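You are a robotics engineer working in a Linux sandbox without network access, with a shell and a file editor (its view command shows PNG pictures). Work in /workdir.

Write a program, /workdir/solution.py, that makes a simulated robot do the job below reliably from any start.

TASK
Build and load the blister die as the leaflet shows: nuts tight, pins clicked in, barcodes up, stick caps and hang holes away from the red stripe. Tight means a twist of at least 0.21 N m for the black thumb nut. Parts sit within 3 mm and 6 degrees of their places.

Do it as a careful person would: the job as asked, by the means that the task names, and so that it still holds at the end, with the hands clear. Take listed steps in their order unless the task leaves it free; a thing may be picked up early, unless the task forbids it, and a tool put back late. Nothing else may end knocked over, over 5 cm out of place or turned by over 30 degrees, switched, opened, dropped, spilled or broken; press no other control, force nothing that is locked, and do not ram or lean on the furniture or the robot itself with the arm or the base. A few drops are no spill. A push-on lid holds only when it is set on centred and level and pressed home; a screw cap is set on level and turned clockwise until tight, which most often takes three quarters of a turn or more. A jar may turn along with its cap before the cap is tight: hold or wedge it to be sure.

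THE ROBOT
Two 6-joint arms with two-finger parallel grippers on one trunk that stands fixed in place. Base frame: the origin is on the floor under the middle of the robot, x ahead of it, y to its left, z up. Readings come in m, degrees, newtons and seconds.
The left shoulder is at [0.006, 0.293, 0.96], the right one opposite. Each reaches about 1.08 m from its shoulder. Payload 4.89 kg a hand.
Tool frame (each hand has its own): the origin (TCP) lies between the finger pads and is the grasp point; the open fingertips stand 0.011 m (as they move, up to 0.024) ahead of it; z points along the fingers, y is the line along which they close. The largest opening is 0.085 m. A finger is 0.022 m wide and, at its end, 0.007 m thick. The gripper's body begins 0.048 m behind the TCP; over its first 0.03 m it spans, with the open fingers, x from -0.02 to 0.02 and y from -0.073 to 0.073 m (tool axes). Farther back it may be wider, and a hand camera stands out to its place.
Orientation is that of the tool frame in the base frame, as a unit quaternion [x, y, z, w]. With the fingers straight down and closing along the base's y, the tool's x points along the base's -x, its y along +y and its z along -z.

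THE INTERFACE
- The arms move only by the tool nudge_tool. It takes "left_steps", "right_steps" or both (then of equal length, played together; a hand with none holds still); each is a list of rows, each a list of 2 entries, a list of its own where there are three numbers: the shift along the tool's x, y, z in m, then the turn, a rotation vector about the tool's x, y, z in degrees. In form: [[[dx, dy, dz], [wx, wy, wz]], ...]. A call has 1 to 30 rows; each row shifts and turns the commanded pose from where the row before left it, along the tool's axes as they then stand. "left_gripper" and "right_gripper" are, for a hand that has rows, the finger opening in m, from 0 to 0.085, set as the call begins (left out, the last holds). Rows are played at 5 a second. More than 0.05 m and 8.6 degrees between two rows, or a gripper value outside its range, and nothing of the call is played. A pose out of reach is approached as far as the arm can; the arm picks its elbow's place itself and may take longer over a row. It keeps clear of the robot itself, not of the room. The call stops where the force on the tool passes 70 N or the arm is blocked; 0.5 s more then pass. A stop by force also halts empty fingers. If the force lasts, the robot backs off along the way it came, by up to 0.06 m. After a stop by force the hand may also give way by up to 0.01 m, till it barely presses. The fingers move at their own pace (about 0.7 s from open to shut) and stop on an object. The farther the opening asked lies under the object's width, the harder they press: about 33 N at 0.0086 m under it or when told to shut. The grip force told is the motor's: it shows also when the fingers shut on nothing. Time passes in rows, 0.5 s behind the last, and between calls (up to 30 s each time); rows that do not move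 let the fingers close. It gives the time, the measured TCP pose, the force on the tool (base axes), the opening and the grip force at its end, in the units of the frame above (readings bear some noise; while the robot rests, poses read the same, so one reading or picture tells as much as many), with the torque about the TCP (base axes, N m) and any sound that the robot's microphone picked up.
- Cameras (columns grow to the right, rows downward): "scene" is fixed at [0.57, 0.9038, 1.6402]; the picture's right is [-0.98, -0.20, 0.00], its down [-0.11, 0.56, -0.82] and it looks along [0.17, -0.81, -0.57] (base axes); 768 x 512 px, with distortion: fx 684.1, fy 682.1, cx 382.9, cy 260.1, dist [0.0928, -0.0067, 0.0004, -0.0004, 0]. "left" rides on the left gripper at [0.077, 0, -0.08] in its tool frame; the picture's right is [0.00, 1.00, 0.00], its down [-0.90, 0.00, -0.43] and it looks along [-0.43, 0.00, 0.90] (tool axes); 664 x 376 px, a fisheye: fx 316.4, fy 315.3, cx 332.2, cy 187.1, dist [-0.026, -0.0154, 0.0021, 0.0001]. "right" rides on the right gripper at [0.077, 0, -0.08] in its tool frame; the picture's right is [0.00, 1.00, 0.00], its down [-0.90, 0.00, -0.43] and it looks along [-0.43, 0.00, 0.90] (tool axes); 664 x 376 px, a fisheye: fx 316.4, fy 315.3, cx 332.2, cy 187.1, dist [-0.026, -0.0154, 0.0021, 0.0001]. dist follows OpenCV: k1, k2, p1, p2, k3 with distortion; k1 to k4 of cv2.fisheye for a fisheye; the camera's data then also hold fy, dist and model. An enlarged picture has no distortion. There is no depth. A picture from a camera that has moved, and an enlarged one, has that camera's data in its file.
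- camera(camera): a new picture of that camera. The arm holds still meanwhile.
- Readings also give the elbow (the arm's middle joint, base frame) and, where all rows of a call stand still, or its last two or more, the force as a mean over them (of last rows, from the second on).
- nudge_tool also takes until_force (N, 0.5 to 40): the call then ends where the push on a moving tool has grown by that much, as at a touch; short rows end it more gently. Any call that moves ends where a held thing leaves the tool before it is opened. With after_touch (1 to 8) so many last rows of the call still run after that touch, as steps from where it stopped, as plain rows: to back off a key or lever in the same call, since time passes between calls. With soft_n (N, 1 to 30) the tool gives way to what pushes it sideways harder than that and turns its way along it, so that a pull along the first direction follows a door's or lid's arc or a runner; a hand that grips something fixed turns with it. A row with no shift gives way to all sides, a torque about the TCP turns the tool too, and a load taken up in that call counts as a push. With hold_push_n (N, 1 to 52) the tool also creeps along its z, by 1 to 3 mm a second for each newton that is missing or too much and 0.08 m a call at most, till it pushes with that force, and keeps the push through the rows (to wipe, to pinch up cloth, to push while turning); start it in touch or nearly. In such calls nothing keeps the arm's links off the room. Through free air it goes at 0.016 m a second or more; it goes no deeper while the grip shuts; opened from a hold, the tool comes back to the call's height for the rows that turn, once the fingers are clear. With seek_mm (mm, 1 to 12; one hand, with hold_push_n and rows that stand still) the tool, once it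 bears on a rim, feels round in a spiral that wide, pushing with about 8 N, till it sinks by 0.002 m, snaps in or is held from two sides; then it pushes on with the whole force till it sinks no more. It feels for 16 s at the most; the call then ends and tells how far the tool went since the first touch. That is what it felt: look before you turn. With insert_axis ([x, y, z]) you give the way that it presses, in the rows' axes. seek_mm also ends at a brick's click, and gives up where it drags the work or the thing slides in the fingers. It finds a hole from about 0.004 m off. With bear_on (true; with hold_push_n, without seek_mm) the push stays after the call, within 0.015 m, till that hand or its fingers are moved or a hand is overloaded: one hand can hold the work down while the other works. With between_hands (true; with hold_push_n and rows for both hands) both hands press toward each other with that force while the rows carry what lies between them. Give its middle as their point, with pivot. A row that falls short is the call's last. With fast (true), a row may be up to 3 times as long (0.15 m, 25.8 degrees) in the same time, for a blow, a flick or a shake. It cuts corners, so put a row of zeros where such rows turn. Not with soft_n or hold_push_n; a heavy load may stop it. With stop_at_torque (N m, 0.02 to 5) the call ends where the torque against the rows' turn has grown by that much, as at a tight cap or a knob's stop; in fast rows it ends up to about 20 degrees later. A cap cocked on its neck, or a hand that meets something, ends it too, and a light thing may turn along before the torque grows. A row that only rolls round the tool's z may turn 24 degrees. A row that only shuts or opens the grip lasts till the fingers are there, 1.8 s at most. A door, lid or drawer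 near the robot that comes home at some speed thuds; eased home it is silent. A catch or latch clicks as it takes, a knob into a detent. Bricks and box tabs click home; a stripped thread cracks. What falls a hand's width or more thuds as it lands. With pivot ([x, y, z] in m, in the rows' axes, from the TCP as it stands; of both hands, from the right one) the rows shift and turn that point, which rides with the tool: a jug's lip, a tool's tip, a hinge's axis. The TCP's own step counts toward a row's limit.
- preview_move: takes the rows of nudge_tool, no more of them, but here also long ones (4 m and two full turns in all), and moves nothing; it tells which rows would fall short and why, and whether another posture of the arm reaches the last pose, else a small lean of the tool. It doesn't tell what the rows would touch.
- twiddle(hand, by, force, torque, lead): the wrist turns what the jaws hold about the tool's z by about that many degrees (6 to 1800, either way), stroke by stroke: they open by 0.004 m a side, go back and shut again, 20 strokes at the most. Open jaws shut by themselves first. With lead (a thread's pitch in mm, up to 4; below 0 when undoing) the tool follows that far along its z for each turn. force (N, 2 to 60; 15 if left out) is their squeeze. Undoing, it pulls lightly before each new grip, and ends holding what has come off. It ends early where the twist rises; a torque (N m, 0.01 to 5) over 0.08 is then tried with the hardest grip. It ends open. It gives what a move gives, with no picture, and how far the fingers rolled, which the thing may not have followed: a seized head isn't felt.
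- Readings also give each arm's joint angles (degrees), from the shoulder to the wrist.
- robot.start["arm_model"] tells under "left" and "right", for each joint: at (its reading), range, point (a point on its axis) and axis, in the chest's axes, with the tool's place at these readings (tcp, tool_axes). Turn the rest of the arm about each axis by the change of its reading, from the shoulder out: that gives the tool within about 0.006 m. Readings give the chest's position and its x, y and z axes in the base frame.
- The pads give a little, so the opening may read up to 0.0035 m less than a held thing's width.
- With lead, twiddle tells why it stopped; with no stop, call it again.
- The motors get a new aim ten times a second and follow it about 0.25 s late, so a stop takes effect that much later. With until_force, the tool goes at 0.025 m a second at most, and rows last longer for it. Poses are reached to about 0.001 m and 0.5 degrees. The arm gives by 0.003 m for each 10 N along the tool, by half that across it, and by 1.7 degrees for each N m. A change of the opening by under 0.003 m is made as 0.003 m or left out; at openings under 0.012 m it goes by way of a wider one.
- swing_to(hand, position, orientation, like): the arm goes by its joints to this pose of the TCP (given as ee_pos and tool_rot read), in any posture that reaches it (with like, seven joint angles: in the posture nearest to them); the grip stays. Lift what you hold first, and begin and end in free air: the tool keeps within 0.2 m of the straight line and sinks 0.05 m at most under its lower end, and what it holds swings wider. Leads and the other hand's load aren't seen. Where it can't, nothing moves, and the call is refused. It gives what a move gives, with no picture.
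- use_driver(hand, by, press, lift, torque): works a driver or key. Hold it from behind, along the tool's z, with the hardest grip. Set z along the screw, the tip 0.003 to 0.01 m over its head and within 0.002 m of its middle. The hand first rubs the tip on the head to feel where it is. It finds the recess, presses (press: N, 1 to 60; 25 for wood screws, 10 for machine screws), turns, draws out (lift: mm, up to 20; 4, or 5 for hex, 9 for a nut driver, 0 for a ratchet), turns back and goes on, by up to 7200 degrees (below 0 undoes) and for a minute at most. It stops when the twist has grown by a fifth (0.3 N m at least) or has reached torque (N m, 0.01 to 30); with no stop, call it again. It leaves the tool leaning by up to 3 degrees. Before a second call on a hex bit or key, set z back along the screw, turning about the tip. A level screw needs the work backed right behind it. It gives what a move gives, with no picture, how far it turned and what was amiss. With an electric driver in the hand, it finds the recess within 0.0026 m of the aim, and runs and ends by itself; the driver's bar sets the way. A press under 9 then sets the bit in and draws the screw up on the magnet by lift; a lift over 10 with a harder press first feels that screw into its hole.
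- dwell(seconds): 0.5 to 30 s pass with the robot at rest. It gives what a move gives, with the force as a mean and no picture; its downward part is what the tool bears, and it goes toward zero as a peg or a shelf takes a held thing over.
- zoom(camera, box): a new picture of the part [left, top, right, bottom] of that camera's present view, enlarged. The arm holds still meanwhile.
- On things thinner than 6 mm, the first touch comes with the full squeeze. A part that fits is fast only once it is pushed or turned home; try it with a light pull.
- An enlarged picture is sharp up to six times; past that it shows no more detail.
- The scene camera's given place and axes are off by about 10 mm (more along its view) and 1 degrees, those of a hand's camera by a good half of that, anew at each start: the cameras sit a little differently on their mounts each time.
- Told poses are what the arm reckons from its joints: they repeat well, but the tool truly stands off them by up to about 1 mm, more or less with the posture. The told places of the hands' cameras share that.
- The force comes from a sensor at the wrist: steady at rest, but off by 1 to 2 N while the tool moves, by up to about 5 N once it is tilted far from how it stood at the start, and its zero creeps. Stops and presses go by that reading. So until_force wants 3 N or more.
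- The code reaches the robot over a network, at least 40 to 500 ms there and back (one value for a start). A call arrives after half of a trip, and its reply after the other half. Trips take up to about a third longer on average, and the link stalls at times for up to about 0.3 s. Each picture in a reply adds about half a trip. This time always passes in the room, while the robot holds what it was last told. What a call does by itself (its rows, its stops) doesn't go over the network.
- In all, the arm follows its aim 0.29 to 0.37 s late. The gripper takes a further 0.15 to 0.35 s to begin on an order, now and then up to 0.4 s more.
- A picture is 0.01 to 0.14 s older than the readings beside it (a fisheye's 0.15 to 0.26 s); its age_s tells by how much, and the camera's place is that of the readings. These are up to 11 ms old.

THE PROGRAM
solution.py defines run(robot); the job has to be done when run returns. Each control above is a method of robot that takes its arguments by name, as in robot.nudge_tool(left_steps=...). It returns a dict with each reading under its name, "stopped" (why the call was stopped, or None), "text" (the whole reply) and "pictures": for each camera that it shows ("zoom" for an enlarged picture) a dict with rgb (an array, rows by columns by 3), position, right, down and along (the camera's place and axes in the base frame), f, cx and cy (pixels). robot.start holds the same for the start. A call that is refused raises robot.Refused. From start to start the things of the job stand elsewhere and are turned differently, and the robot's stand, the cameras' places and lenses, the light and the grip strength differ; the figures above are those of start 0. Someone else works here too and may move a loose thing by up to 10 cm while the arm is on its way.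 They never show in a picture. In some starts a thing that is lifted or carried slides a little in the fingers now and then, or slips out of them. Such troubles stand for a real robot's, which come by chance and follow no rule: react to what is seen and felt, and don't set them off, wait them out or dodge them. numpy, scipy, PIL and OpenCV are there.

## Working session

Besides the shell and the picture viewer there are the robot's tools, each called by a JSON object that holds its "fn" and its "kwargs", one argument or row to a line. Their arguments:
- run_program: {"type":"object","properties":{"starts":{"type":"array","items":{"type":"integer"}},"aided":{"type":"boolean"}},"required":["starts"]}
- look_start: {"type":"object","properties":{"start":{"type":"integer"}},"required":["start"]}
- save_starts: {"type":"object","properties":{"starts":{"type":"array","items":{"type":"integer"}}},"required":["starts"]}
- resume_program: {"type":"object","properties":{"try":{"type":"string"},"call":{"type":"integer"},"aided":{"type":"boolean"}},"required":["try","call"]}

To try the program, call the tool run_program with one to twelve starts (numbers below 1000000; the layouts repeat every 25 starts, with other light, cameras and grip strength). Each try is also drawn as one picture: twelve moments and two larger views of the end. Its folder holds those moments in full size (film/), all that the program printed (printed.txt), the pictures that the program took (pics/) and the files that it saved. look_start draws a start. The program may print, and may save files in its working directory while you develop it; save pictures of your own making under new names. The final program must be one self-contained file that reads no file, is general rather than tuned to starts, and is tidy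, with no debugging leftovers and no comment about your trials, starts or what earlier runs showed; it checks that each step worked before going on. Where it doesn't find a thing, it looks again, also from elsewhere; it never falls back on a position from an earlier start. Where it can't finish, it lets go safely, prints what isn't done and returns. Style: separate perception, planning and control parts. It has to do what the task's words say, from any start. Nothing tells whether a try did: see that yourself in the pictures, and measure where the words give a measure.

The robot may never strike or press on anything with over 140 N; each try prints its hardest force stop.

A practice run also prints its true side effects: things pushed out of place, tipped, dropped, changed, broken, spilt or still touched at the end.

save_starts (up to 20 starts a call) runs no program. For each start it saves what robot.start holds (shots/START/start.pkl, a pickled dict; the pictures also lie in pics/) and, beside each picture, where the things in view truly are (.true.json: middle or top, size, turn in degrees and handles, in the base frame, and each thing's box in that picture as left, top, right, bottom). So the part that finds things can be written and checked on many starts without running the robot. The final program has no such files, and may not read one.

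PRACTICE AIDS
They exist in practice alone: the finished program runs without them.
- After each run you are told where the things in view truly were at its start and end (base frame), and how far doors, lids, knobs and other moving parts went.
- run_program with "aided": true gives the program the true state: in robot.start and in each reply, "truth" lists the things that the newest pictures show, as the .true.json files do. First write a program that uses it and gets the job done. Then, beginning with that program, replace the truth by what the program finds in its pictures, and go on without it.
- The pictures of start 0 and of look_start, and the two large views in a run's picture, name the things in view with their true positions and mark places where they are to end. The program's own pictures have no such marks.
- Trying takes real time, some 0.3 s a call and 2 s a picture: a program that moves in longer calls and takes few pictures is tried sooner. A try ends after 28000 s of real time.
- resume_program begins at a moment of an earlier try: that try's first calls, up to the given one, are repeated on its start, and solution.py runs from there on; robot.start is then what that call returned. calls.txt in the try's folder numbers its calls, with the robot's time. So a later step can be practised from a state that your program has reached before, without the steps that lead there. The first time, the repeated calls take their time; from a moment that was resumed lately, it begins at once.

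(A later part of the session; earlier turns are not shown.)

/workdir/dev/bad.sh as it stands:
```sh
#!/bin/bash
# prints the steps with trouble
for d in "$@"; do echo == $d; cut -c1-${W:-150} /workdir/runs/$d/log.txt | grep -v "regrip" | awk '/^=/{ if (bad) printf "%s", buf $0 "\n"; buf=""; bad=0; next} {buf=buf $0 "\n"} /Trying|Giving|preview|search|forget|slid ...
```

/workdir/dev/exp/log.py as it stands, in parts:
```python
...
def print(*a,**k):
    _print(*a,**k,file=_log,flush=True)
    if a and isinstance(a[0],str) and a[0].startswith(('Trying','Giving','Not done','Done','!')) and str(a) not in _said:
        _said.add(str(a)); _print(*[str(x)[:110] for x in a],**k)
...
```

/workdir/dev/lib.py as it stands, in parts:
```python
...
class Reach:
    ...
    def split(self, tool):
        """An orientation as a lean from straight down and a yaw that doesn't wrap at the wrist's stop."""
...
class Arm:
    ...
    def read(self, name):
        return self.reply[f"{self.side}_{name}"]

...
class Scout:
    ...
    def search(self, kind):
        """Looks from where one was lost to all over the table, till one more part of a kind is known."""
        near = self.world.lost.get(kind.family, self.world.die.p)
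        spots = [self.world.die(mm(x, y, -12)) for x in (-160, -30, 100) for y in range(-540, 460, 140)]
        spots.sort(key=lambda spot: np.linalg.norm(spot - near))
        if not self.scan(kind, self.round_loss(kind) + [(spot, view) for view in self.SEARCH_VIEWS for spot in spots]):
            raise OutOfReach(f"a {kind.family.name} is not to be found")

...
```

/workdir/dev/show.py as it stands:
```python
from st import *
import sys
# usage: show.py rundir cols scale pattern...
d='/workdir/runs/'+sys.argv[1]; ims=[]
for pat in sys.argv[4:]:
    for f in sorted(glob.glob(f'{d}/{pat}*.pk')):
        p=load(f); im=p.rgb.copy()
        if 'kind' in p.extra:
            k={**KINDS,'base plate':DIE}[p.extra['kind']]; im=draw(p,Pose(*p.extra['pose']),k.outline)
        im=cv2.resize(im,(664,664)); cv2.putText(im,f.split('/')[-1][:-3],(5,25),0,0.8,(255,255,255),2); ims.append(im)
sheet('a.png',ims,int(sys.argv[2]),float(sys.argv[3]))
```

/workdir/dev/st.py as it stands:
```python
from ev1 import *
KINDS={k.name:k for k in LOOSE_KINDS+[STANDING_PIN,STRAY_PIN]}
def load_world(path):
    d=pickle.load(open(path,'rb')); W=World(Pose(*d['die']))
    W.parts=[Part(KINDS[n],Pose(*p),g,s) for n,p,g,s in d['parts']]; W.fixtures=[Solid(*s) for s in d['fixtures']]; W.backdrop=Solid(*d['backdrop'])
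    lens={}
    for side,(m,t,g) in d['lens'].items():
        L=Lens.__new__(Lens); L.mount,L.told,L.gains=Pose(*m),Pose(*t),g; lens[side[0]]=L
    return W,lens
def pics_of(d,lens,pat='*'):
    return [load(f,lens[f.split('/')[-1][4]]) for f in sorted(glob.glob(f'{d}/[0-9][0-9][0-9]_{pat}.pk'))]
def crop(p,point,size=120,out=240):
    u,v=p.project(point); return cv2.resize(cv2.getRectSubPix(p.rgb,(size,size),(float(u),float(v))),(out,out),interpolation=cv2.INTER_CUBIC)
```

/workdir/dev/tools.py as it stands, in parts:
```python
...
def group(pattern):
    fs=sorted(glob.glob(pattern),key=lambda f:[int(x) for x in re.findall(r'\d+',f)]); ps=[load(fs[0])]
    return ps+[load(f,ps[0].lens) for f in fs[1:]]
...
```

```bash
cd /workdir; python3 - <<'E'
import re,glob
rows=[]
for f in sorted(glob.glob('runs/02[0-2]_*/log.txt')+glob.glob('runs/019_*/log.txt')):
    L=open(f).read().split('\n')
    for i,l in enumerate(L):
        if l.startswith('take standing'):
            seg=[]
            for m in L[i+1:i+40]:
                if m.startswith(('=','take','Trying')): seg.append(m); break
                seg.append(m)
            feels=[m for m in seg if m.startswith('  feel')]
            stops=[m[:150] for m in seg if m.startswith('    [')]
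            print(f[5:16],[re.search(r'd=\[(.*?)\]',m).group(1).split()[2] for m in feels],[m for m in seg if m.startswith('  press')], seg[-1][:30])
E
```

```text
020_start50 ['0.6', '4.3', '14.4'] [] = click_in_pin True 826.4
020_start50 ['-0.3', '5.8', '14.5'] [] Trying again: the right arm fe
020_start50 ['0.9'] [] Trying again: the right arm fe
020_start50 ['0.5'] [] Trying again: the right arm fe
020_start50 ['-0.2', '4.4', '14.7'] [] = click_in_pin True 957.1
020_start50 ['0.5', '5.5', '14.6'] [] = click_in_pin True 996.5
020_start51 ['0.3'] [] Trying again: the right arm wa
020_start51 ['0.', '6.1', '15.1'] [] = click_in_pin True 1094.2
020_start51 ['-0.1', '6.2', '15.1'] [] = click_in_pin True 1148.4
020_start51 ['0.', '6.3', '15.3'] [] = click_in_pin True 1202.7
020_start51 ['-0.6', '4.5', '15.'] [] = click_in_pin True 1255.4
020_start51 ['-0.3', '6.', '15.5'] [] = click_in_pin True 1307.4
020_start52 ['-0.2'] [] Trying again: a standing guide
020_start52 ['0.', '5.2', '14.6'] [] = click_in_pin True 872.4
020_start52 ['-0.7', '6.6', '15.'] [] = click_in_pin True 912.8
020_start52 ['0.1', '4.6', '15.2'] [] = click_in_pin True 953.0
020_start52 ['0.2', '4.6', '15.1'] [] = click_in_pin True 992.0
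020_start52 ['-0.3', '5.7', '14.8'] [] = click_in_pin True 1030.7
020_start53 ['-0.4', '5.9', '15.2'] [] = click_in_pin True 931.5
020_start53 ['-0.2', '6.1', '14.9'] [] = click_in_pin True 980.2
020_start53 ['0.3', '5.6', '14.8'] [] = click_in_pin True 1023.2
020_start53 ['0.2', '5.7', '14.8'] [] = click_in_pin True 1070.2
020_start53 ['0.', '4.8', '15.'] [] = click_in_pin True 1117.1
020_start53 ['0.1', '5.', '15.'] [] = click_in_pin True 1163.8
020_start54 ['-0.3', '6.1', '15.2'] [] = click_in_pin True 791.8
020_start54 ['-0.2', '4.9', '14.7'] [] = click_in_pin True 831.8
020_start54 ['0.1', '4.7', '14.8'] [] = click_in_pin True 868.0
020_start54 ['-0.7', '6.', '15.'] [] = click_in_pin True 907.1
020_start54 ['-0.2', '5.6', '14.7'] [] = click_in_pin True 945.4
020_start54 ['0.6', '4.5', '14.9'] [] = click_in_pin True 980.9
020_start55 ['0.5', '5.9', '14.'] [] = click_in_pin True 1097.6
020_start55 ['0.1', '5.8', '13.8'] [] = click_in_pin True 1142.5
020_start55 ['-0.7', '4.9', '13.5'] [] = click_in_pin True 1185.1
020_start55 ['-0.2', '6.', '18.'] [] = click_in_pin True 1229.6
020_start55 ['0.1', '4.5', '13.7'] [] = click_in_pin True 1273.7
020_start55 ['0.1', '5.4', '13.8'] [] = click_in_pin True 1317.7
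020_start56 ['0.1', '5.8', '14.8'] [] = click_in_pin True 924.3
020_start56 ['0.1', '5.7', '14.2'] [] = click_in_pin True 968.5
020_start56 ['-0.3', '6.', '14.8'] [] = click_in_pin True 1014.5
020_start56 ['-0.7', '4.3', '14.4'] [] = click_in_pin True 1060.4
020_start56 ['-1.3', '5.8', '14.3'] [] = click_in_pin True 1106.6
020_start56 ['-0.2', '5.9', '14.6'] [] = click_in_pin True 1148.0
020_start57 ['-0.2', '4.9', '14.2'] [] = click_in_pin True 1048.3
020_start57 ['0.7', '5.8', '14.7'] [] = click_in_pin True 1102.3
020_start57 ['0.1', '6.1', '14.4'] [] = click_in_pin True 1160.0
020_start57 ['-0.1', '6.6', '14.4'] [] = click_in_pin True 1217.1
020_start57 ['-0.4', '5.9', '13.9'] [] = click_in_pin True 1273.7
020_start57 ['0.2', '4.8', '14.4'] [] = click_in_pin True 1330.7
022_start60 ['-0.4', '4.9', '8.9'] ['  press [(7, 4.8), (12, 3.3), (12, -0.4)]'] = click_in_pin True 1097.9 pic
022_start60 ['0.4', '5.6', '9.5'] ['  press [(7, 5.4), (12, 4.4), (13, 0.6)]'] = click_in_pin True 1147.3 pic
022_start60 ['-0.6', '6.1', '10.'] ['  press [(7, 5.9), (14, 5.7), (20, 4.3), (23, 3.6), (25, -0.2)]'] = click_in_pin True 1198.6 pic
022_start60 ['-0.2', '5.9', '9.4'] ['  press [(8, 5.4), (14, 4.3), (19, 3.3), (21, -0.1)]'] = click_in_pin True 1248.0 pic
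022_start60 ['-0.4', '6.1', '10.'] ['  press [(8, 5.9), (15, 5.3), (19, 3.9), (20, 0.1)]'] = click_in_pin True 1297.1 pic
022_start60 ['-1.3', '4.8', '8.5'] ['  press [(8, 4.5), (12, 2.8), (15, 0.0)]'] = click_in_pin True 1345.1 pic
022_start61 ['0.1', '4.7', '8.7'] ['  press [(7, 4.6), (13, 3.7), (13, 0.0)]'] = click_in_pin True 1046.5 pic
022_start61 ['-0.4', '6.2', '10.'] ['  press [(7, 6.0), (14, 5.4), (17, 4.1), (23, 3.7)]'] = click_in_pin True 1106.4 pic
022_start61 ['0.3', '5.9', '9.6'] ['  press [(7, 5.6), (14, 5.3), (18, 4.0)]'] = click_in_pin True 1165.2 pic
022_start61 ['-0.7', '4.6', '8.3'] ['  press [(8, 4.2), (10, 1.1), (16, 0.0)]'] = click_in_pin True 1220.4 pic
022_start61 ['-0.5', '6.1', '10.2'] [] Trying again: a guide pin does
022_start61 ['0.', '4.8', '8.6'] ['  press [(8, 4.4), (14, 3.8), (14, -0.3)]'] = click_in_pin True 1518.5 pic
022_start65 ['-0.4', '6.2', '-0.3'] [] Trying again: a standing guide
022_start65 ['-0.3', '6.1', '0.'] [] Trying again: a standing guide
022_start65 ['-0.1', '6.', '10.4'] ['  press [(7, 6.3), (12, 5.5), (16, 4.2), (21, 3.7), (22, 0.2)]'] = click_in_pin True 1148.8 pic
022_start65 ['0.4', '5.5', '9.5'] ['  press [(7, 5.4), (12, 4.3), (13, 1.2)]'] = click_in_pin True 1192.2 pic
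022_start65 ['-0.3', '6.', '9.7'] ['  press [(7, 5.6), (12, 5.2), (18, 4.1), (18, 0.0)]'] = click_in_pin True 1236.1 pic
022_start65 ['-0.8', '6.2', '10.7'] ['  press [(7, 6.3), (13, 5.6), (18, 4.3), (24, 3.3), (25, 0.0)]'] = click_in_pin True 1280.1 pic
022_start65 ['-0.2', '5.8', '9.7'] ['  press [(8, 5.6), (14, 4.9), (19, 4.0), (18, 0.0)]'] = click_in_pin True 1322.8 pic
022_start65 ['0.5', '5.8', '9.7'] ['  press [(7, 5.5), (13, 4.4), (19, 3.4), (20, -0.2)]'] = click_in_pin True 1361.9 pic
022_start68 ['0.3', '5.9', '10.4'] ['  press [(7, 6.2), (13, 5.8), (16, 4.8), (16, 0.1)]'] = click_in_pin True 1054.3 pic
022_start68 ['0.7', '6.1', '10.1'] ['  press [(7, 5.9), (12, 5.5), (17, 3.8), (21, 3.4), (22, -0.2)]'] = click_in_pin True 1105.5 pic
022_start68 ['-0.5', '6.2', '10.7'] ['  press [(7, 6.6), (12, 6.2), (17, 5.0), (22, 4.3), (23, 0.3)]'] = click_in_pin True 1156.0 pic
022_start68 ['0.1'] [] Trying again: the right arm wa
022_start68 ['-0.3', '5.3', '9.8'] ['  press [(7, 5.7), (13, 4.9), (12, 0.8)]'] = click_in_pin True 1245.9 pic
022_start68 ['-0.4', '8.1', '7.9', '5.3', '10.2'] ['  press [(8, 6.1), (13, 5.1), (18, 3.9), (20, 0.7)]'] = click_in_pin True 1403.9 pic
022_start68 ['-0.2', '5.7', '10.2'] ['  press [(7, 6.0), (13, 4.8), (19, 4.0), (20, 1.1)]'] = click_in_pin True 1534.6 pic
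022_start71 ['0.', '4.8', '9.'] ['  press [(7, 4.9), (12, 4.2), (13, 0.5)]'] = click_in_pin True 980.0 pic 
022_start71 ['-0.3', '6.', '10.'] ['  press [(7, 5.8), (13, 5.7), (16, 4.5), (22, 3.3), (22, 0.3)]'] = click_in_pin True 1028.6 pic
022_start71 ['0.6', '6.', '10.3'] ['  press [(7, 6.2), (12, 5.2), (17, 4.2), (18, 0.4)]'] = click_in_pin True 1075.0 pic
022_start71 ['-0.8', '5.7', '10.6'] ['  press [(7, 6.4), (13, 5.6), (18, 4.0), (19, 0.4)]'] = click_in_pin True 1120.3 pic
022_start71 ['0.1', '5.9', '10.2'] ['  press [(8, 6.2), (14, 5.9), (19, 4.5), (19, 0.4)]'] = click_in_pin True 1162.8 pic
022_start71 ['-0.8', '6.1', '10.3'] ['  press [(7, 6.2), (14, 5.8), (19, 4.4), (19, 0.3)]'] = click_in_pin True 1207.8 pic
022_start72 ['0.1', '5.9', '9.2'] ['  press [(6, 5.1), (12, 4.7), (18, 4.0), (23, 2.6), (22, -1.4)]'] = click_in_pin True 1064.1 pic
022_start72 ['-0.1', '5.5', '8.7'] ['  press [(6, 4.5), (11, 3.2), (16, 2.1), (15, -1.7)]'] = click_in_pin True 1116.2 pic
022_start72 ['0.6', '6.', '-0.8'] [] Trying again: a standing guide
022_start72 ['0.4', '5.7', '-0.2'] [] Trying again: a standing guide
022_start72 ['0.3', '4.8', '7.9'] ['  press [(7, 3.8), (12, 3.1), (12, -0.7)]'] = click_in_pin True 1435.6 pic
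022_start72 ['-0.2', '5.6', '8.9'] ['  press [(8, 4.8), (15, 4.5), (18, 2.6), (26, 2.4)]'] = click_in_pin True 1506.4 pic
022_start72 ['-0.7', '5.9', '8.9'] ['  press [(8, 4.9), (14, 4.6), (20, 3.2), (20, -0.6)]'] = click_in_pin True 1572.3 pic
022_start74 ['-0.5', '6.4', '10.1'] ['  press [(8, 6.1), (14, 5.7), (20, 4.8), (24, 3.9), (26, 0.2)]'] = click_in_pin True 866.9 pic 
022_start74 ['-0.5', '5.1', '9.1'] ['  press [(7, 5.0), (13, 3.9), (13, 0.1)]'] = click_in_pin True 919.6 pic 
022_start74 ['0.2', '6.2', '10.3'] ['  press [(8, 6.3), (14, 5.8), (19, 4.3)]'] = click_in_pin True 973.4 pic 
022_start74 ['-0.4', '6.', '-0.5'] [] Trying again: a standing guide
022_start74 ['-0.2', '5.7', '10.4'] ['  press [(8, 6.4), (15, 5.4), (18, 4.1), (21, 0.3)]'] = click_in_pin True 1189.4 pic
022_start74 ['-0.6', '5.', '8.7'] ['  press [(9, 4.5), (15, 3.9), (16, -0.1)]'] = click_in_pin True 1237.2 pic
022_start74 ['-0.4', '5.9', '10.2'] ['  press [(8, 6.1), (16, 5.7), (19, 4.6), (26, 3.5), (28, 0.5)]'] = click_in_pin True 1287.3 pic
022_start75 ['-0.6', '6.3', '-0.3'] [] Trying again: a standing guide
022_start75 ['-0.6', '6.', '0.'] [] Trying again: a standing guide
```

```bash
cd /workdir; grep -n -A14 "def let_go\|def find_hole\|def rise\|def set_fingers" dev/snaps/src_020/*.py | cut -d- -f2- | cut -c1-150; grep -n "STANDING_PIN:" -A2 dev/snaps/src_020/55*.py; head -5 runs/022_start75/calls.txt; awk '$0 ~ / 11[3-6][0-9]\.[0-9]/' runs/022_start75/calls.txt | cut -c1-200 | head -40
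```

```text
dev/snaps/src_020/35_parts.py:36:def riser_outline(eye):
37-    return ([silhouette("red", box_corners(mm(-75, -12.2, -24), mm(75, 12.2, 0)), eye, 4 * MM)]
38-            + [circle_edges("light", mm(x, 0, 0), 4.3 * MM, 20, inward=True) for x in (-55, 0, 55)])
39-
40-
41-def nut_outline(eye):
42-    return [circle_edges("light", mm(0, 0, 0), 6.2 * MM, 32), circle_edges("red", mm(0, 0, 0), 13.8 * MM, 32)]
43-
44-
45-def pin_outline(eye):
46-    shank = silhouette("red", PIN_SHANK, eye, 1 * MM)
47-    bare = shank.points[:, 0] < min(-1.0 * MM, -5.9 * MM * eye[0] / np.hypot(eye[1], eye[2]))
48-    return [silhouette("yellow", PIN_HEAD, eye, 1.7 * MM), silhouette("red", PIN_HEAD, eye, 1.9 * MM),
49-            shank.only(bare)]
50-
-
dev/snaps/src_020/70_control.py:113:    def rise(self, height):
114-        """Goes straight up, slowly at first, as far as the arm gets."""
115-        self.move(self.aim.raised(min(height, 15 * MM)), speed=0.05)
116-        self.play(self.rows(self.aim, [self.aim.raised(max(0.0, height - 15 * MM))], 0.12), rest=2)
117-        self.aim = self.aim if self.pose.gap(self.aim)[0] < 10 * MM else self.pose
118-
dev/snaps/src_020/70_control.py:119:    def set_fingers(self, opening):
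120-        self.play([], opening, rest=1)
121-
122-    def roll(self, angle, sink=0.0, **options):
123-        """Turns about the tool's axis, clockwise from behind, and goes along it by `sink`."""
124-        rows = max(1, int(np.ceil(abs(angle) / self.ROW_ROLL)))
125-        shares = np.arange(1, rows + 1) / rows
126-        return self.play([self.aim @ Pose(UP * sink * t, spin(angle * t)) for t in shares], **options)
127-
128-    def look(self, points=None):
129-        """An enlarged picture round `points`; without them, the widest square one."""
130-        least = self.lens.size[1] if points is None else 56
131-        points = (self.aim @ self.lens.mount)(UP) if points is None else points
132-        reply = self.robot.zoom(camera=self.side, box=self.lens.box_round(self.aim, points, least))
133-        return Picture(reply["pictures"]["zoom"], self.lens, self.opening)
-
dev/snaps/src_020/75_handling.py:189:    def let_go(self, pose, state):
190-        """Opens the fingers, notes the part at `pose` and rises to the hover above it."""
191-        part = self.load.part
192-        self.arm.set_fingers(self.load.grip.width + PLAY)
193-        part.pose, part.state, self.load = pose, state, None
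194-        self.arm.rise(HOVER)
195-        return part
196-
197-    def fetch(self, kind, *goals):
198-        """Gets a part into the right hand so that it can be set at one of the goals."""
199-        for _ in range(8):
200-            if not self.world.loose(kind):
201-                self.search(kind)
202-            targets = [Site(self.right.reach, self.world, kind, goal, exact=True) for goal in goals]
203-            errand = plan_errand([self.right.reach, self.left.reach], self.world, kind, targets)
-
dev/snaps/src_020/80_job.py:49:    def find_hole(self, tool, entry, inside, force):
50-        """Lowers the load from `entry` above a pose; till it gets within `inside` of it, tries a little beside it."""
51-        across = tool.R[:, 1]
52-        ahead = cross(across, UP)
53-        for x, y in self.PROBES:
54-            aim = tool.shifted((x * ahead + y * across) * MM)
55-            if x or y:
56-                self.arm.move(self.arm.aim.at_height(tool.p[2] + entry), speed=0.05)
57-                self.arm.settle(aim.raised(entry))
58-            if self.arm.feel_down(aim, force) < inside:
59-                return
60-        raise Trouble(f"a {self.bench.load.part.kind.name} doesn't find its hole")
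61-
62-    def rack_pin(self):
63-        taken = Solid.union(part.solid for part in self.world.loose(STANDING_PIN))
63:    STANDING_PIN: pinches(11.8, 11, {(0, 0, 8): 0}, {5: 0}, {0: 0}, SLANTS),
64-    STICK: pinches(24, 4, {(0, 0, 0): 0}, {3.5: 0}, EITHER_WAY, SLANTS),
65-    BLISTER: pinches(50, 4, {(0, 0, -0.5): 0, (-15, 0, -0.5): 1, (15, 0, -0.5): 1}, {4: 0}, EITHER_WAY, SLANTS),
1 2.8 s nudge_tool
2 6.3 s nudge_tool
3 6.8 s zoom
4 7.7 s preview_move
5 9.6 s nudge_tool
615 1130.0 s nudge_tool
616 1131.4 s nudge_tool
617 1133.2 s nudge_tool
618 1133.7 s preview_move
619 1137.2 s nudge_tool
620 1137.6 s zoom
621 1139.3 s nudge_tool
622 1140.8 s nudge_tool
623 1142.2 s nudge_tool
624 1143.7 s nudge_tool
625 1145.6 s nudge_tool
626 1147.3 s nudge_tool
627 1148.7 s nudge_tool
628 1150.5 s nudge_tool
629 1151.0 s preview_move
630 1152.7 s nudge_tool
631 1154.3 s nudge_tool
632 1155.7 s nudge_tool
633 1157.2 s nudge_tool
634 1158.6 s nudge_tool
635 1160.9 s nudge_tool
636 1162.3 s nudge_tool
637 1164.0 s nudge_tool
638 1165.8 s nudge_tool
639 1166.3 s zoom
640 1167.0 s preview_move
641 1169.3 s nudge_tool
642 1169.7 s zoom
```

```bash
cd /workdir/dev; X="  seen\|  shut" N=70 ./bad.sh 022_start60
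```

```text
== 022_start60
take guide pin right t=356.0 pic=43 at [ 75. 140.  -6.] yaw -137 lean 0 w 22.3 cost 3.5+0.6 
  feel t=358.4 d=[ 0.1 -0.1  1.1] r=[0.1 0.1 0. ] w=28.4 g=0.0 F=[-0.2 -0.2  1.3]
lay down at [-125.  200.   -6.]
  feel t=375.1 d=[0.2 0.5 0.2] r=[ 0.  -0.2 -0.2] w=11.5 g=43.3 F=[-0.2 -0.6  1.9]
  forget guide pin loose [-125.  200.   -6.] pic 44
  examine [-119.  197.   -8.] pic 45
  pin_at [-121.  197.   -6.] [ 0.96  0.27 -0.01] guide pin
  scan guide pin True pic 49 411.0
  take: plan anew 411.0 49
take guide pin left t=429.6 pic=51 at [-130.  195.   -6.] yaw 15 lean 16 w 11.8 cost 0.0+0.8 
  feel t=432.0 d=[-0.7  0.4  1. ] r=[-0.1  0.2  0. ] w=17.6 g=0.4 F=[-0.1  0.5  1.6]
lay down at [-125.  200.   -6.]
  feel t=452.7 d=[-0.1  0.6  0.1] r=[-0.4 -0.2 -0.3] w=11.5 g=43.8 F=[ 0.8  0.3 -0.5]
take guide pin right t=470.3 pic=53 at [-125.  199.   -6.] yaw -90 lean 20 w 11.8 cost 0.2+0.5 
  feel t=473.0 d=[-0.2  0.3  1.1] r=[-0.2 -0.2 -0. ] w=17.3 g=0.1 F=[-0.5 -1.2  0.4]
  feel t=488.2 d=[ 0.3 -0.7  0.2] r=[-0.   0.  -0.3] w=11.5 g=44.0 F=[ 3.3  5.2 -0.8]
= rack_pins True 492.7 pic 54
take card right t=503.8 pic=56 at [  38. -218.    7.] yaw 16 lean 0 w 58.0 cost 0.0+0.2 
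  feel t=506.2 d=[-0.3  0.2  0.1] r=[-0.1 -0.  -0.1] w=63.5 g=0.0 F=[-0.6 -0.5  0.1]
lay down at [  22. -331.    7.]
  feel t=516.8 d=[ 0.7 -0.1  4.3] r=[-0.1  0.1  0.1] w=58.0 g=7.3 F=[-0.4 -0.2  1.6]
take guide pin right t=535.5 pic=59 at [ -17. -203.   -6.] yaw -4 lean 0 w 25.6 cost 4.2+1.1 
  feel t=537.9 d=[ 0.4 -0.3  1.3] r=[ 0.   0.3 -0. ] w=31.1 g=0.1 F=[-0.5  0.   2.5]
lay down at [-150. -250.   -6.]
  feel t=555.8 d=[-0.3 -0.7  0.4] r=[-0.4 -0.  -0.1] w=11.5 g=44.1 F=[-0.3 -0.2  1.7]
  forget guide pin loose [-150. -250.   -6.] pic 60
  examine [-156. -252.   -8.] pic 62
  pin_at [-155. -253.   -6.] [-0.5   0.86 -0.02] guide pin
  scan guide pin True pic 66 593.5
  take: plan anew 593.5 66
take guide pin right t=604.9 pic=68 at [-151. -261.   -6.] yaw 121 lean 20 w 11.8 cost 0.2+0.2 
  feel t=607.5 d=[ 0.5 -0.9  1.3] r=[-0.3  0.2  0.2] w=17.6 g=0.0 F=[-0.2  0.4  0.5]
  feel t=624.0 d=[-0.3 -0.3  0.2] r=[ 0.2  0.  -0.1] w=11.5 g=43.8 F=[2.5 4.7 1.1]
= rack_pins True 628.5 pic 69
  move trouble the right arm fell short of its aim [17.3 -9.9 -3.4] [-1.1  0.3 -5.1] 891.2
Trying again: the right arm fell short of its aim
recover right [-121.   73.   77.]  False
take thumb nut right t=904.7 pic=87 at [-101.   85.    4.] yaw 51 lean 10 w 28.0 cost 0.5+0.9 
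  feel t=907.2 d=[ 0.3  0.3 -0.1] r=[-0.2 -0.2 -0.1] w=34.0 g=0.1 F=[-0.4 -0.6  0.3]
  feel t=920.9 d=[-0.5 -0.1  5.2] r=[-0.1 -0.2  0.1] w=27.2 g=43.1 F=[-0.6 -0.5  0.7]
    [925.8] w=27.2 g=44.0 ['the right tool went since the first touch: [-0.0004, 0.0004, -0.003]', 'stopped in row 3 (right hand): it sank and bears a
  seek t=925.8 d=[-0.9  0.1  2.3] r=[-0.1 -0.  -0. ] w=27.2 g=44.0 F=[-0.8 -0.2  1.2]
  feel t=939.9 d=[-0.7  0.7  0.3] r=[ 0.  -0.3 -0.2] w=34.0 g=0.0 F=[-0.3 -0.7  0.1]
  draw_up True -0.01 [30, 36, 41] z 59.4
= screw_on_nut True 1047.4 pic 88
take card right t=1489.8 pic=130 at [  23. -331.    7.] yaw -1 lean 0 w 58.0 cost 0.0+1.3 
  feel t=1492.3 d=[ 0.6  0.4 -0.6] r=[0.  0.  0.2] w=64.4 g=0.1 F=[-0.2 -0.4  0.2]
  feel t=1508.2 d=[0.2 0.1 1.8] r=[-0.1 -0.   0.1] w=58.0 g=5.8 F=[-0.3 -0.8  0.9]
  forget card home [  0. -36.  36.] pic 136
  scan card False pic 139 1546.1
Trying again: a card doesn't sit where it should
recover right [  2. -36. 141.]  False
  forget card loose [  41. -332.    7.] pic 146
  scan card False pic 149 1589.2
  take: plan anew 1589.2 149
Trying again: no card could be taken
recover right [  42. -332.  141.]  False
search card pic 155
  add card [22. -1.  7.] 1 pic 222
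  scan card True pic 222 1852.0
  forget card loose [22. -1.  7.] pic 227
  scan card False pic 230 1887.8
Trying again: a card doesn't sit where it should
recover right [ 25.  -3. 142.]  False
search card pic 236
  add card [-13. -23.   7.] 180 pic 248
  scan card True pic 248 1957.0
  forget card loose [-13. -23.   7.] pic 253
  scan card False pic 256 1992.0
Trying again: a card doesn't sit where it should
```

```bash
cd /workdir/dev; X="  seen\|  shut\|  feel" N=50 W=130 ./bad.sh 022_start68 022_start71; grep -n "fell short" -B6 -A3 ../runs/022_start74/log.txt | cut -c1-150
```

```text
== 022_start68
  forget guide pin loose [-71. 208.  -6.] pic 41
  examine [  2. 272.  -8.] pic 42
  pin_at [  4. 273.  -5.] [ 0.03 -1.    0.02] guide pin
  scan guide pin True pic 46 329.3
  take: plan anew 329.3 46
take guide pin right t=342.1 pic=48 at [-207. -217.   -6.] yaw 56 lean 16 w 11.8 cost 0.0+0.7 
= rack_pins True 370.9 pic 49
take guide pin right t=385.4 pic=51 at [147.  36.  -6.] yaw 109 lean 28 w 27.2 cost 3.8+0.7 
lay down at [-150.  200.   -6.]
  forget guide pin loose [-150.  200.   -6.] pic 52
  examine [-162.  196.   -8.] pic 53
  pin_at [-162.  197.   -6.] [-0.84  0.55 -0.05] guide pin
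  scan guide pin True pic 57 436.1
  take: plan anew 436.1 57
take guide pin right t=446.8 pic=59 at [-154.  193.   -6.] yaw 147 lean 16 w 11.8 cost 0.0+0.3 
= rack_pins True 471.4 pic 60
Giving up: no guide pin can be reached
recover right [-174.   62.   78.]  False
= rack_pins False 477.5 pic 62
take riser bar right t=489.2 pic=64 at [-153.  373.   12.] yaw 94 lean 10 w 24.0 cost 0.5+0.4 
  ! load slid 65 riser bar [ 0.1 -0.  -2.4] [-0.  -0.4  0. ]
= set_riser True 515.0 pic 66
take nest board left t=562.3 pic=72 at [ 93. 315.  18.] yaw -5 lean 28 w 35.6 cost 1.4+1.3 
lay down at [-150.  300.   -2.]
    [571.4] w=23.0 g=0.1 ['stopped in row 5 (left hand): the held thing left the tool
  move trouble the left arm was stopped in row 5 (left hand): the held thing left the tool
Trying again: the left arm was stopped in row 5 (left hand): the held thing left the tool
recover left [-26. 308.  79.] load False
  forget nest board held [-29. 308.  62.] pic 72
  add nest board [ 29. 307.  18.] -7 pic 73
  scan nest board True pic 73 576.6
take nest board left t=593.8 pic=75 at [ 29. 307.  18.] yaw -7 lean 10 w 35.6 cost 0.5+1.3 
lay down at [-175.  300.   -2.]
take nest board right t=631.5 pic=78 at [-174.  301.   -2.] yaw -1 lean 0 w 35.6 cost 0.0+0.2 
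= set_board True 655.4 pic 80
take standing guide pin right t=1166.3 pic=100 at [-156.   20.    0.] yaw 0 lean 0 w 11.8 cost 0.0+1.0 
    [1175.1] w=0.0 g=33.4 ['stopped in row 6 (right hand): the held thing left the tool
  move trouble the right arm was stopped in row 6 (right hand): the held thing left the tool
Trying again: the right arm was stopped in row 6 (right hand): the held thing left the tool
recover right [-63. -56.  86.] load False
  forget standing guide pin held [-64. -56.  59.] pic 100
  examine [-111.  -39.   -8.] pic 101
  pin_at [-109.  -35.   -6.] [-0.41 -0.91  0.01] guide pin
  scan standing guide pin True pic 105 1197.9
take standing guide pin right t=1208.7 pic=107 at [-156.  -16.    0.] yaw 0 lean 0 w 11.8 cost 0.0+1.0 
    [1242.5] w=0.0 g=30.6 ['heard: snap']
  press [(7, 5.7), (13, 4.9), (12, 0.8)]
= click_in_pin True 1245.9 pic 109
take guide pin right t=1256.7 pic=111 at [-105.  -27.   -6.] yaw -115 lean 0 w 25.6 cost 3.5+0.0 
lay down at [-175. -175.   -6.]
== 022_start71
take guide pin right t=213.3 pic=35 at [ 64. 138.  -6.] yaw -21 lean 20 w 27.2 cost 4.1+0.9 
lay down at [-200.  200.   -6.]
  forget guide pin loose [-200.  200.   -6.] pic 36
  examine [-193.  191.   -8.] pic 37
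  pin_at [-193.  192.   -6.] [ 0.08 -1.    0.03] guide pin
  scan guide pin True pic 41 261.7
  take: plan anew 261.7 41
take guide pin right t=273.4 pic=43 at [-194.  201.   -6.] yaw -85 lean 20 w 11.8 cost 0.2+0.4 
= rack_pins True 295.3 pic 44
take guide pin right t=309.1 pic=46 at [ 144. -130.   -6.] yaw -91 lean 10 w 27.2 cost 2.9+0.2 
lay down at [-200. -200.   -6.]
  forget guide pin loose [-200. -200.   -6.] pic 47
  examine [-214. -205.   -8.] pic 48
  pin_at [-213. -203.   -5.] [-0.46 -0.89  0.  ] guide pin
  scan guide pin True pic 52 357.6
  take: plan anew 357.6 52
take guide pin right t=366.3 pic=54 at [-209. -195.   -6.] yaw -118 lean 20 w 11.8 cost 0.2+0.5 
= rack_pins True 387.0 pic 55
take guide pin right t=396.4 pic=57 at [116. 138.  -6.] yaw -51 lean 20 w 27.2 cost 3.4+0.1 
lay down at [-200.  200.   -6.]
  forget guide pin loose [-200.  200.   -6.] pic 58
  examine [-200.  189.   -8.] pic 59
  pin_at [-201.  189.   -6.] [ 0.52 -0.85  0.01] guide pin
  scan guide pin True pic 63 446.1
  take: plan anew 446.1 63
take guide pin right t=458.1 pic=65 at [-206.  197.   -6.] yaw -59 lean 16 w 11.8 cost 0.0+0.6 
= rack_pins True 478.9 pic 66
take nest board right t=626.5 pic=81 at [ 29. 349.  18.] yaw 11 lean 28 w 35.6 cost 1.4+1.9 
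  ! load slid 82 nest board [-0.1 -0.  -6.6] [-0.   0.4 -0. ]
= set_board True 646.1 pic 83
take blister right t=1218.5 pic=115 at [  29. -459.   19.] yaw 2 lean 0 w 50.0 cost 0.0+0.1 
    [1222.6] w=47.9 g=1.9 ['stopped in row 1 (right hand): the held thing left the tool
    [1223.8] w=45.2 g=1.1 ['stopped in row 2 (right hand): the held thing left the tool
  move trouble the right arm was stopped in row 2 (right hand): the held thing left the tool
Trying again: the right arm was stopped in row 2 (right hand): the held thing left the tool
recover right [  29. -459.   47.] load True
  forget blister held [  29. -459.   34.] pic 115
  add blister [  27. -457.   19.] 3 pic 116
  scan blister True pic 116 1229.8
take blister right t=1238.9 pic=118 at [  28. -457.   19.] yaw 3 lean 0 w 50.0 cost 0.0+0.2 
    [1243.2] w=47.6 g=10.1 ['stopped in row 1 (right hand): the held thing left the tool
    [1244.7] w=47.3 g=2.1 ['stopped in row 2 (right hand): the held thing left the tool
  move trouble the right arm was stopped in row 2 (right hand): the held thing left the tool
Trying again: the right arm was stopped in row 2 (right hand): the held thing left the tool
recover right [  27. -456.   47.] load True
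  forget blister held [  28. -456.   34.] pic 118
  add blister [  26. -452.   19.] 2 pic 119
  scan blister True pic 119 1250.3
take blister right t=1259.4 pic=121 at [  26. -452.   19.] yaw 2 lean 0 w 50.0 cost 0.0+0.1 
= load_blister True 1281.5 pic 123
92-  regrip 27.6 17.2 z 61.5
93-  regrip 27.6 16.6 z 59.9
94-  regrip 27.6 36.9 z 59.9
95-  draw_up True -0.02 [23, 27, 41] z 59.7
96-= screw_on_nut True 636.1 pic 59
97-  seen 60 thumb nut [ 0.  -1.5  0. ] 0.0 (0.95 1.00)
98:  move trouble the right arm fell short of its aim [9.9 1.8 0.2] [ 0.1  0.1 -1.3] 642.1
99:Trying again: the right arm fell short of its aim
100-recover right [-228.  381.   65.]  False
101-  seen 62 thumb nut [-0.2 -0.1  0. ] 0.0 (0.98 1.00)
102-  seen 63 thumb nut [0.2 0.2 0. ] 0.0 (0.97 1.00)
```

```bash
cd /workdir/dev; sed -n '/take card right t=1489.8/,$p' ../runs/022_start60/log.txt | cut -c1-130 | head -24; python3 show.py 022_start60 4 0.5 055 056 057 129 130 131 132 133 134 135 136 142
```

```text
take card right t=1489.8 pic=130 at [  23. -331.    7.] yaw -1 lean 0 w 58.0 cost 0.0+1.3 
  feel t=1492.3 d=[ 0.6  0.4 -0.6] r=[0.  0.  0.2] w=64.4 g=0.1 F=[-0.2 -0.4  0.2]
  shut w=58.0 g=5.6
  feel t=1508.2 d=[0.2 0.1 1.8] r=[-0.1 -0.   0.1] w=58.0 g=5.8 F=[-0.3 -0.8  0.9]
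  seen 132 card [0.4 1.2 0. ] 1.6 (0.36 0.98)
  seen 133 card [0.5 0.9 0. ] 1.2 (0.41 0.99)
  seen 134 card [1.  2.4 0. ] 1.7 (0.40 0.97)
  seen 135 card [ 1.  -2.8  0. ] -2.1 (0.43 0.97)
  seen 136 card [ 4.7 -1.3  0. ] -0.9 (0.45 0.98)
  forget card home [  0. -36.  36.] pic 136
  scan card False pic 139 1546.1
Trying again: a card doesn't sit where it should
recover right [  2. -36. 141.]  False
  seen 141 card [ 1.3 -1.9  0. ] -1.3 (0.47 0.98)
  seen 142 card [0.3 1.  0. ] 1.1 (0.41 0.99)
  seen 143 card [1.2 2.4 0. ] 1.8 (0.39 0.97)
  seen 144 card [ 1.3 -2.8  0. ] -2.0 (0.43 0.97)
  seen 145 card [ 4.8 -1.2  0. ] -0.9 (0.45 0.98)
  seen 146 card [0. 0. 0.] 0.0 (0.00 1.00)
  forget card loose [  41. -332.    7.] pic 146
  scan card False pic 149 1589.2
  take: plan anew 1589.2 149
Trying again: no card could be taken
recover right [  42. -332.  141.]  False
```

View /workdir/out/a.png

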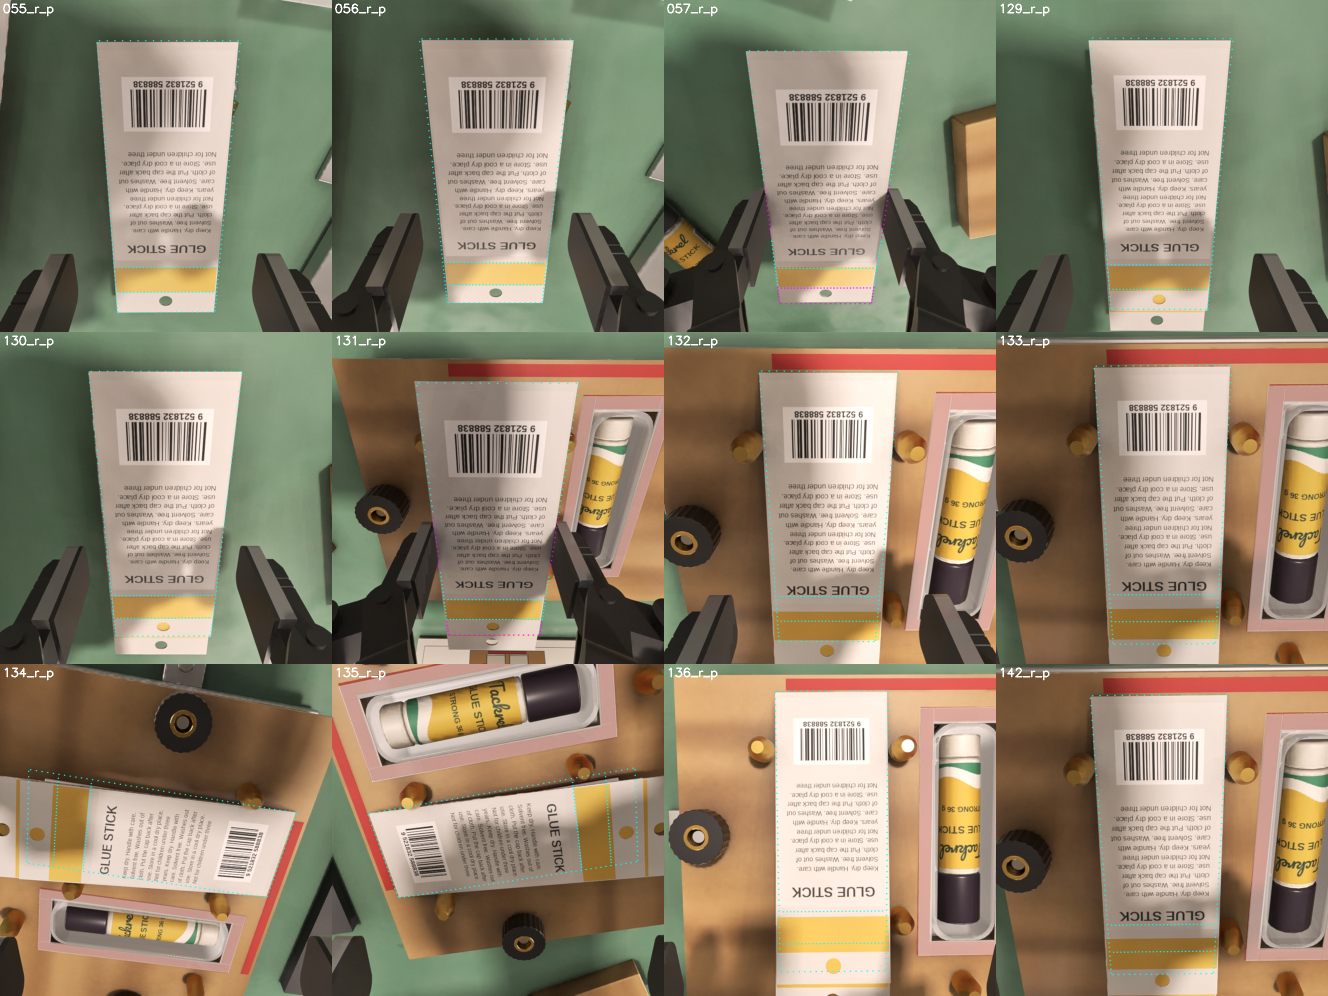

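```bash
cd /workdir; grep -h -A4 "^take blister" runs/022_*/log.txt | grep "shut\|stopped\|take" | cut -c1-110 | paste - - | sed 's/take blister right//; s/lean/l/; s/cost.*\t/ /' | cut -c1-140
```

```text
 t=523.5 pic=75 at [-120. -192.   19.] yaw 175 l 0 w 50.0      [527.3] w=46.4 g=10.7 ['stopped in row 1 (right hand): the held thing left th
  shut w=46.4 g=10.7	 t=1351.9 pic=114 at [-142. -322.   19.] yaw 163 l 0 w 50.0 cost 0.0+0.1 
  shut w=45.2 g=4.1	 t=1385.1 pic=118 at [-129. -188.   19.] yaw 8 l 0 w 50.0 cost 0.0+0.2 
  shut w=45.2 g=4.2	 t=1530.9 pic=112 at [ -71. -168.   19.] yaw 5 l 0 w 50.0 cost 0.0+0.1 
  shut w=45.1 g=3.4	 t=1579.0 pic=118 at [-147. -315.   19.] yaw 16 l 0 w 50.0 cost 0.0+0.2 
  shut w=45.1 g=3.0	 t=1370.8 pic=139 at [ -66. -272.   19.] yaw 178 l 0 w 50.0 cost 0.0+0.1 
  shut w=45.1 g=3.9	 t=1405.6 pic=145 at [ -78. -193.   19.] yaw 15 l 0 w 50.0 cost 0.0+0.1 
  shut w=45.1 g=4.2	 t=1544.8 pic=135 at [ -94. -213.   19.] yaw 19 l 0 w 50.0 cost 0.0+0.2 
  shut w=45.1 g=3.8	 t=1578.6 pic=139 at [-100. -403.   19.] yaw 78 l 0 w 50.0 cost 0.0+0.4 
  shut w=45.1 g=3.9	 t=1218.5 pic=115 at [  29. -459.   19.] yaw 2 l 0 w 50.0 cost 0.0+0.1 
    [1222.6] w=47.9 g=1.9 ['stopped in row 1 (right hand): the held thing left the tool; the commanded pose is	  shut w=47.9 g=1.9
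    [1223.8] w=45.2 g=1.1 ['stopped in row 2 (right hand): the held thing left the tool; the commanded pose is	 t=1238.9 pic=118 at [  28. -
    [1243.2] w=47.6 g=10.1 ['stopped in row 1 (right hand): the held thing left the tool; the commanded pose i	  shut w=47.6 g=10.1
    [1244.7] w=47.3 g=2.1 ['stopped in row 2 (right hand): the held thing left the tool; the commanded pose is	 t=1259.4 pic=121 at [  26. -
  shut w=45.2 g=4.2	 t=1290.2 pic=125 at [-129. -231.   19.] yaw 111 l 0 w 50.0 cost 0.0+0.3 
  shut w=45.2 g=4.0	 t=1298.4 pic=109 at [ -99. -217.   19.] yaw 178 l 0 w 50.0 cost 0.0+0.1 
  shut w=45.1 g=3.4	 t=1362.0 pic=120 at [ 192. -129.   19.] yaw 67 l 20 w 50.0 cost 1.0+0.8 
  shut w=45.1 g=4.2	
```

```bash
cd /workdir/dev; X="  seen\|  shut\|  feel" N=60 W=130 ./bad.sh 022_start58 022_start59; head -2 ../runs/022_start58/log.txt; ls ../runs/022_start58/*.st ../runs/022_start59/*.st | xargs -n1 basename | tr '\n' ' '
```

```text
== 022_start58
take guide pin right t=106.6 pic=27 at [-91. -30.  -6.] yaw 98 lean 0 w 27.2 cost 4.2+1.0 
lay down at [-200. -250.   -6.]
  forget guide pin loose [-200. -250.   -6.] pic 28
  forget blister loose [-169. -320.   19.] pic 29
  examine [-209. -253.   -8.] pic 29
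  pin_at [-211. -251.   -6.] [-0.85  0.52  0.01] guide pin
  scan guide pin True pic 33 151.7
  take: plan anew 151.7 33
take guide pin right t=160.2 pic=35 at [-203. -256.   -6.] yaw 149 lean 20 w 11.8 cost 0.2+0.1 
= rack_pins True 188.1 pic 37
take guide pin right t=278.0 pic=47 at [121. -12.  -6.] yaw -144 lean 0 w 11.8 cost 1.8+0.8 
lay down at [-150. -250.   -6.]
    [289.8] w=11.7 g=41.0 ['stopped in row 2 (right hand): the force on the tool passed its limit at 70 N (the reading']
  move trouble the right arm was stopped in row 2 (right hand): the force on the tool passed its limit at 70 N (the readings are f
Trying again: the right arm was stopped in row 2 (right hand): the force on the tool passed its limit at 70 N (the readings are fr
recover right [-151. -251.   43.] load True
lay down at [121. -12.  -6.]
take guide pin right t=316.7 pic=49 at [122. -12.  -6.] yaw -145 lean 0 w 11.8 cost 1.0+1.3 
lay down at [-150. -250.   -6.]
  forget guide pin loose [-150. -250.   -6.] pic 50
  add blister [-168. -323.   19.] 65 pic 51
  examine [-143. -215.   -8.] pic 51
  pin_at [-144. -213.   -6.] [-0.85  0.52 -0.1 ] guide pin
  scan guide pin True pic 55 360.4
  take: plan anew 360.4 55
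take guide pin right t=371.1 pic=57 at [177.  73.  -6.] yaw -89 lean 20 w 27.2 cost 3.4+0.0 
lay down at [-150.  175.   -6.]
  forget guide pin loose [-150.  175.   -6.] pic 58
  examine [-160.  176.   -8.] pic 59
  pin_at [-161.  176.   -6.] [-0.85 -0.53  0.02] guide pin
  scan guide pin True pic 63 417.3
  take: plan anew 417.3 63
take guide pin right t=427.0 pic=65 at [-153.  181.   -6.] yaw -148 lean 20 w 11.8 cost 0.2+0.1 
= rack_pins True 451.2 pic 67
take blister right t=523.5 pic=75 at [-120. -192.   19.] yaw 175 lean 0 w 50.0 cost 0.0+0.0 
    [527.3] w=46.4 g=10.7 ['stopped in row 1 (right hand): the held thing left the tool
lay down at [ -50. -325.   19.]
  forget guide pin loose [-136. -218.   -6.] pic 77
  examine [-152. -232.   -8.] pic 78
  pin_at [-154. -231.   -6.] [-0.87  0.48  0.02] guide pin
  scan guide pin True pic 82 566.5
  take: plan anew 566.5 82
take guide pin right t=573.8 pic=84 at [-146. -235.   -6.] yaw 151 lean 24 w 11.8 cost 0.8+1.3 
= rack_pins True 594.0 pic 85
Giving up: no nest board can be reached
recover left [-303.  702.  299.]  False
= set_board False 669.1 pic 95
== 022_start59
Giving up: no thumb nut can be reached
recover right [ 82.  37. 118.]  False
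= screw_on_nut False 637.7 pic 70
! survey [ 0.806  -0.2005  0.752 ] {'glue stick': -1}
= g True 79.0 pic 25
survey.st t0079.st t0188.st t0224.st t0268.st t0451.st t0516.st t0594.st t0627.st t0662.st t0669.st t0671.st survey.st t0074.st t0116.st t0179.st t0215.st t0244.st t0316.st t0374.st t0405.st t0439.st t0503.st t0632.st t0637.st t0641.st 
```

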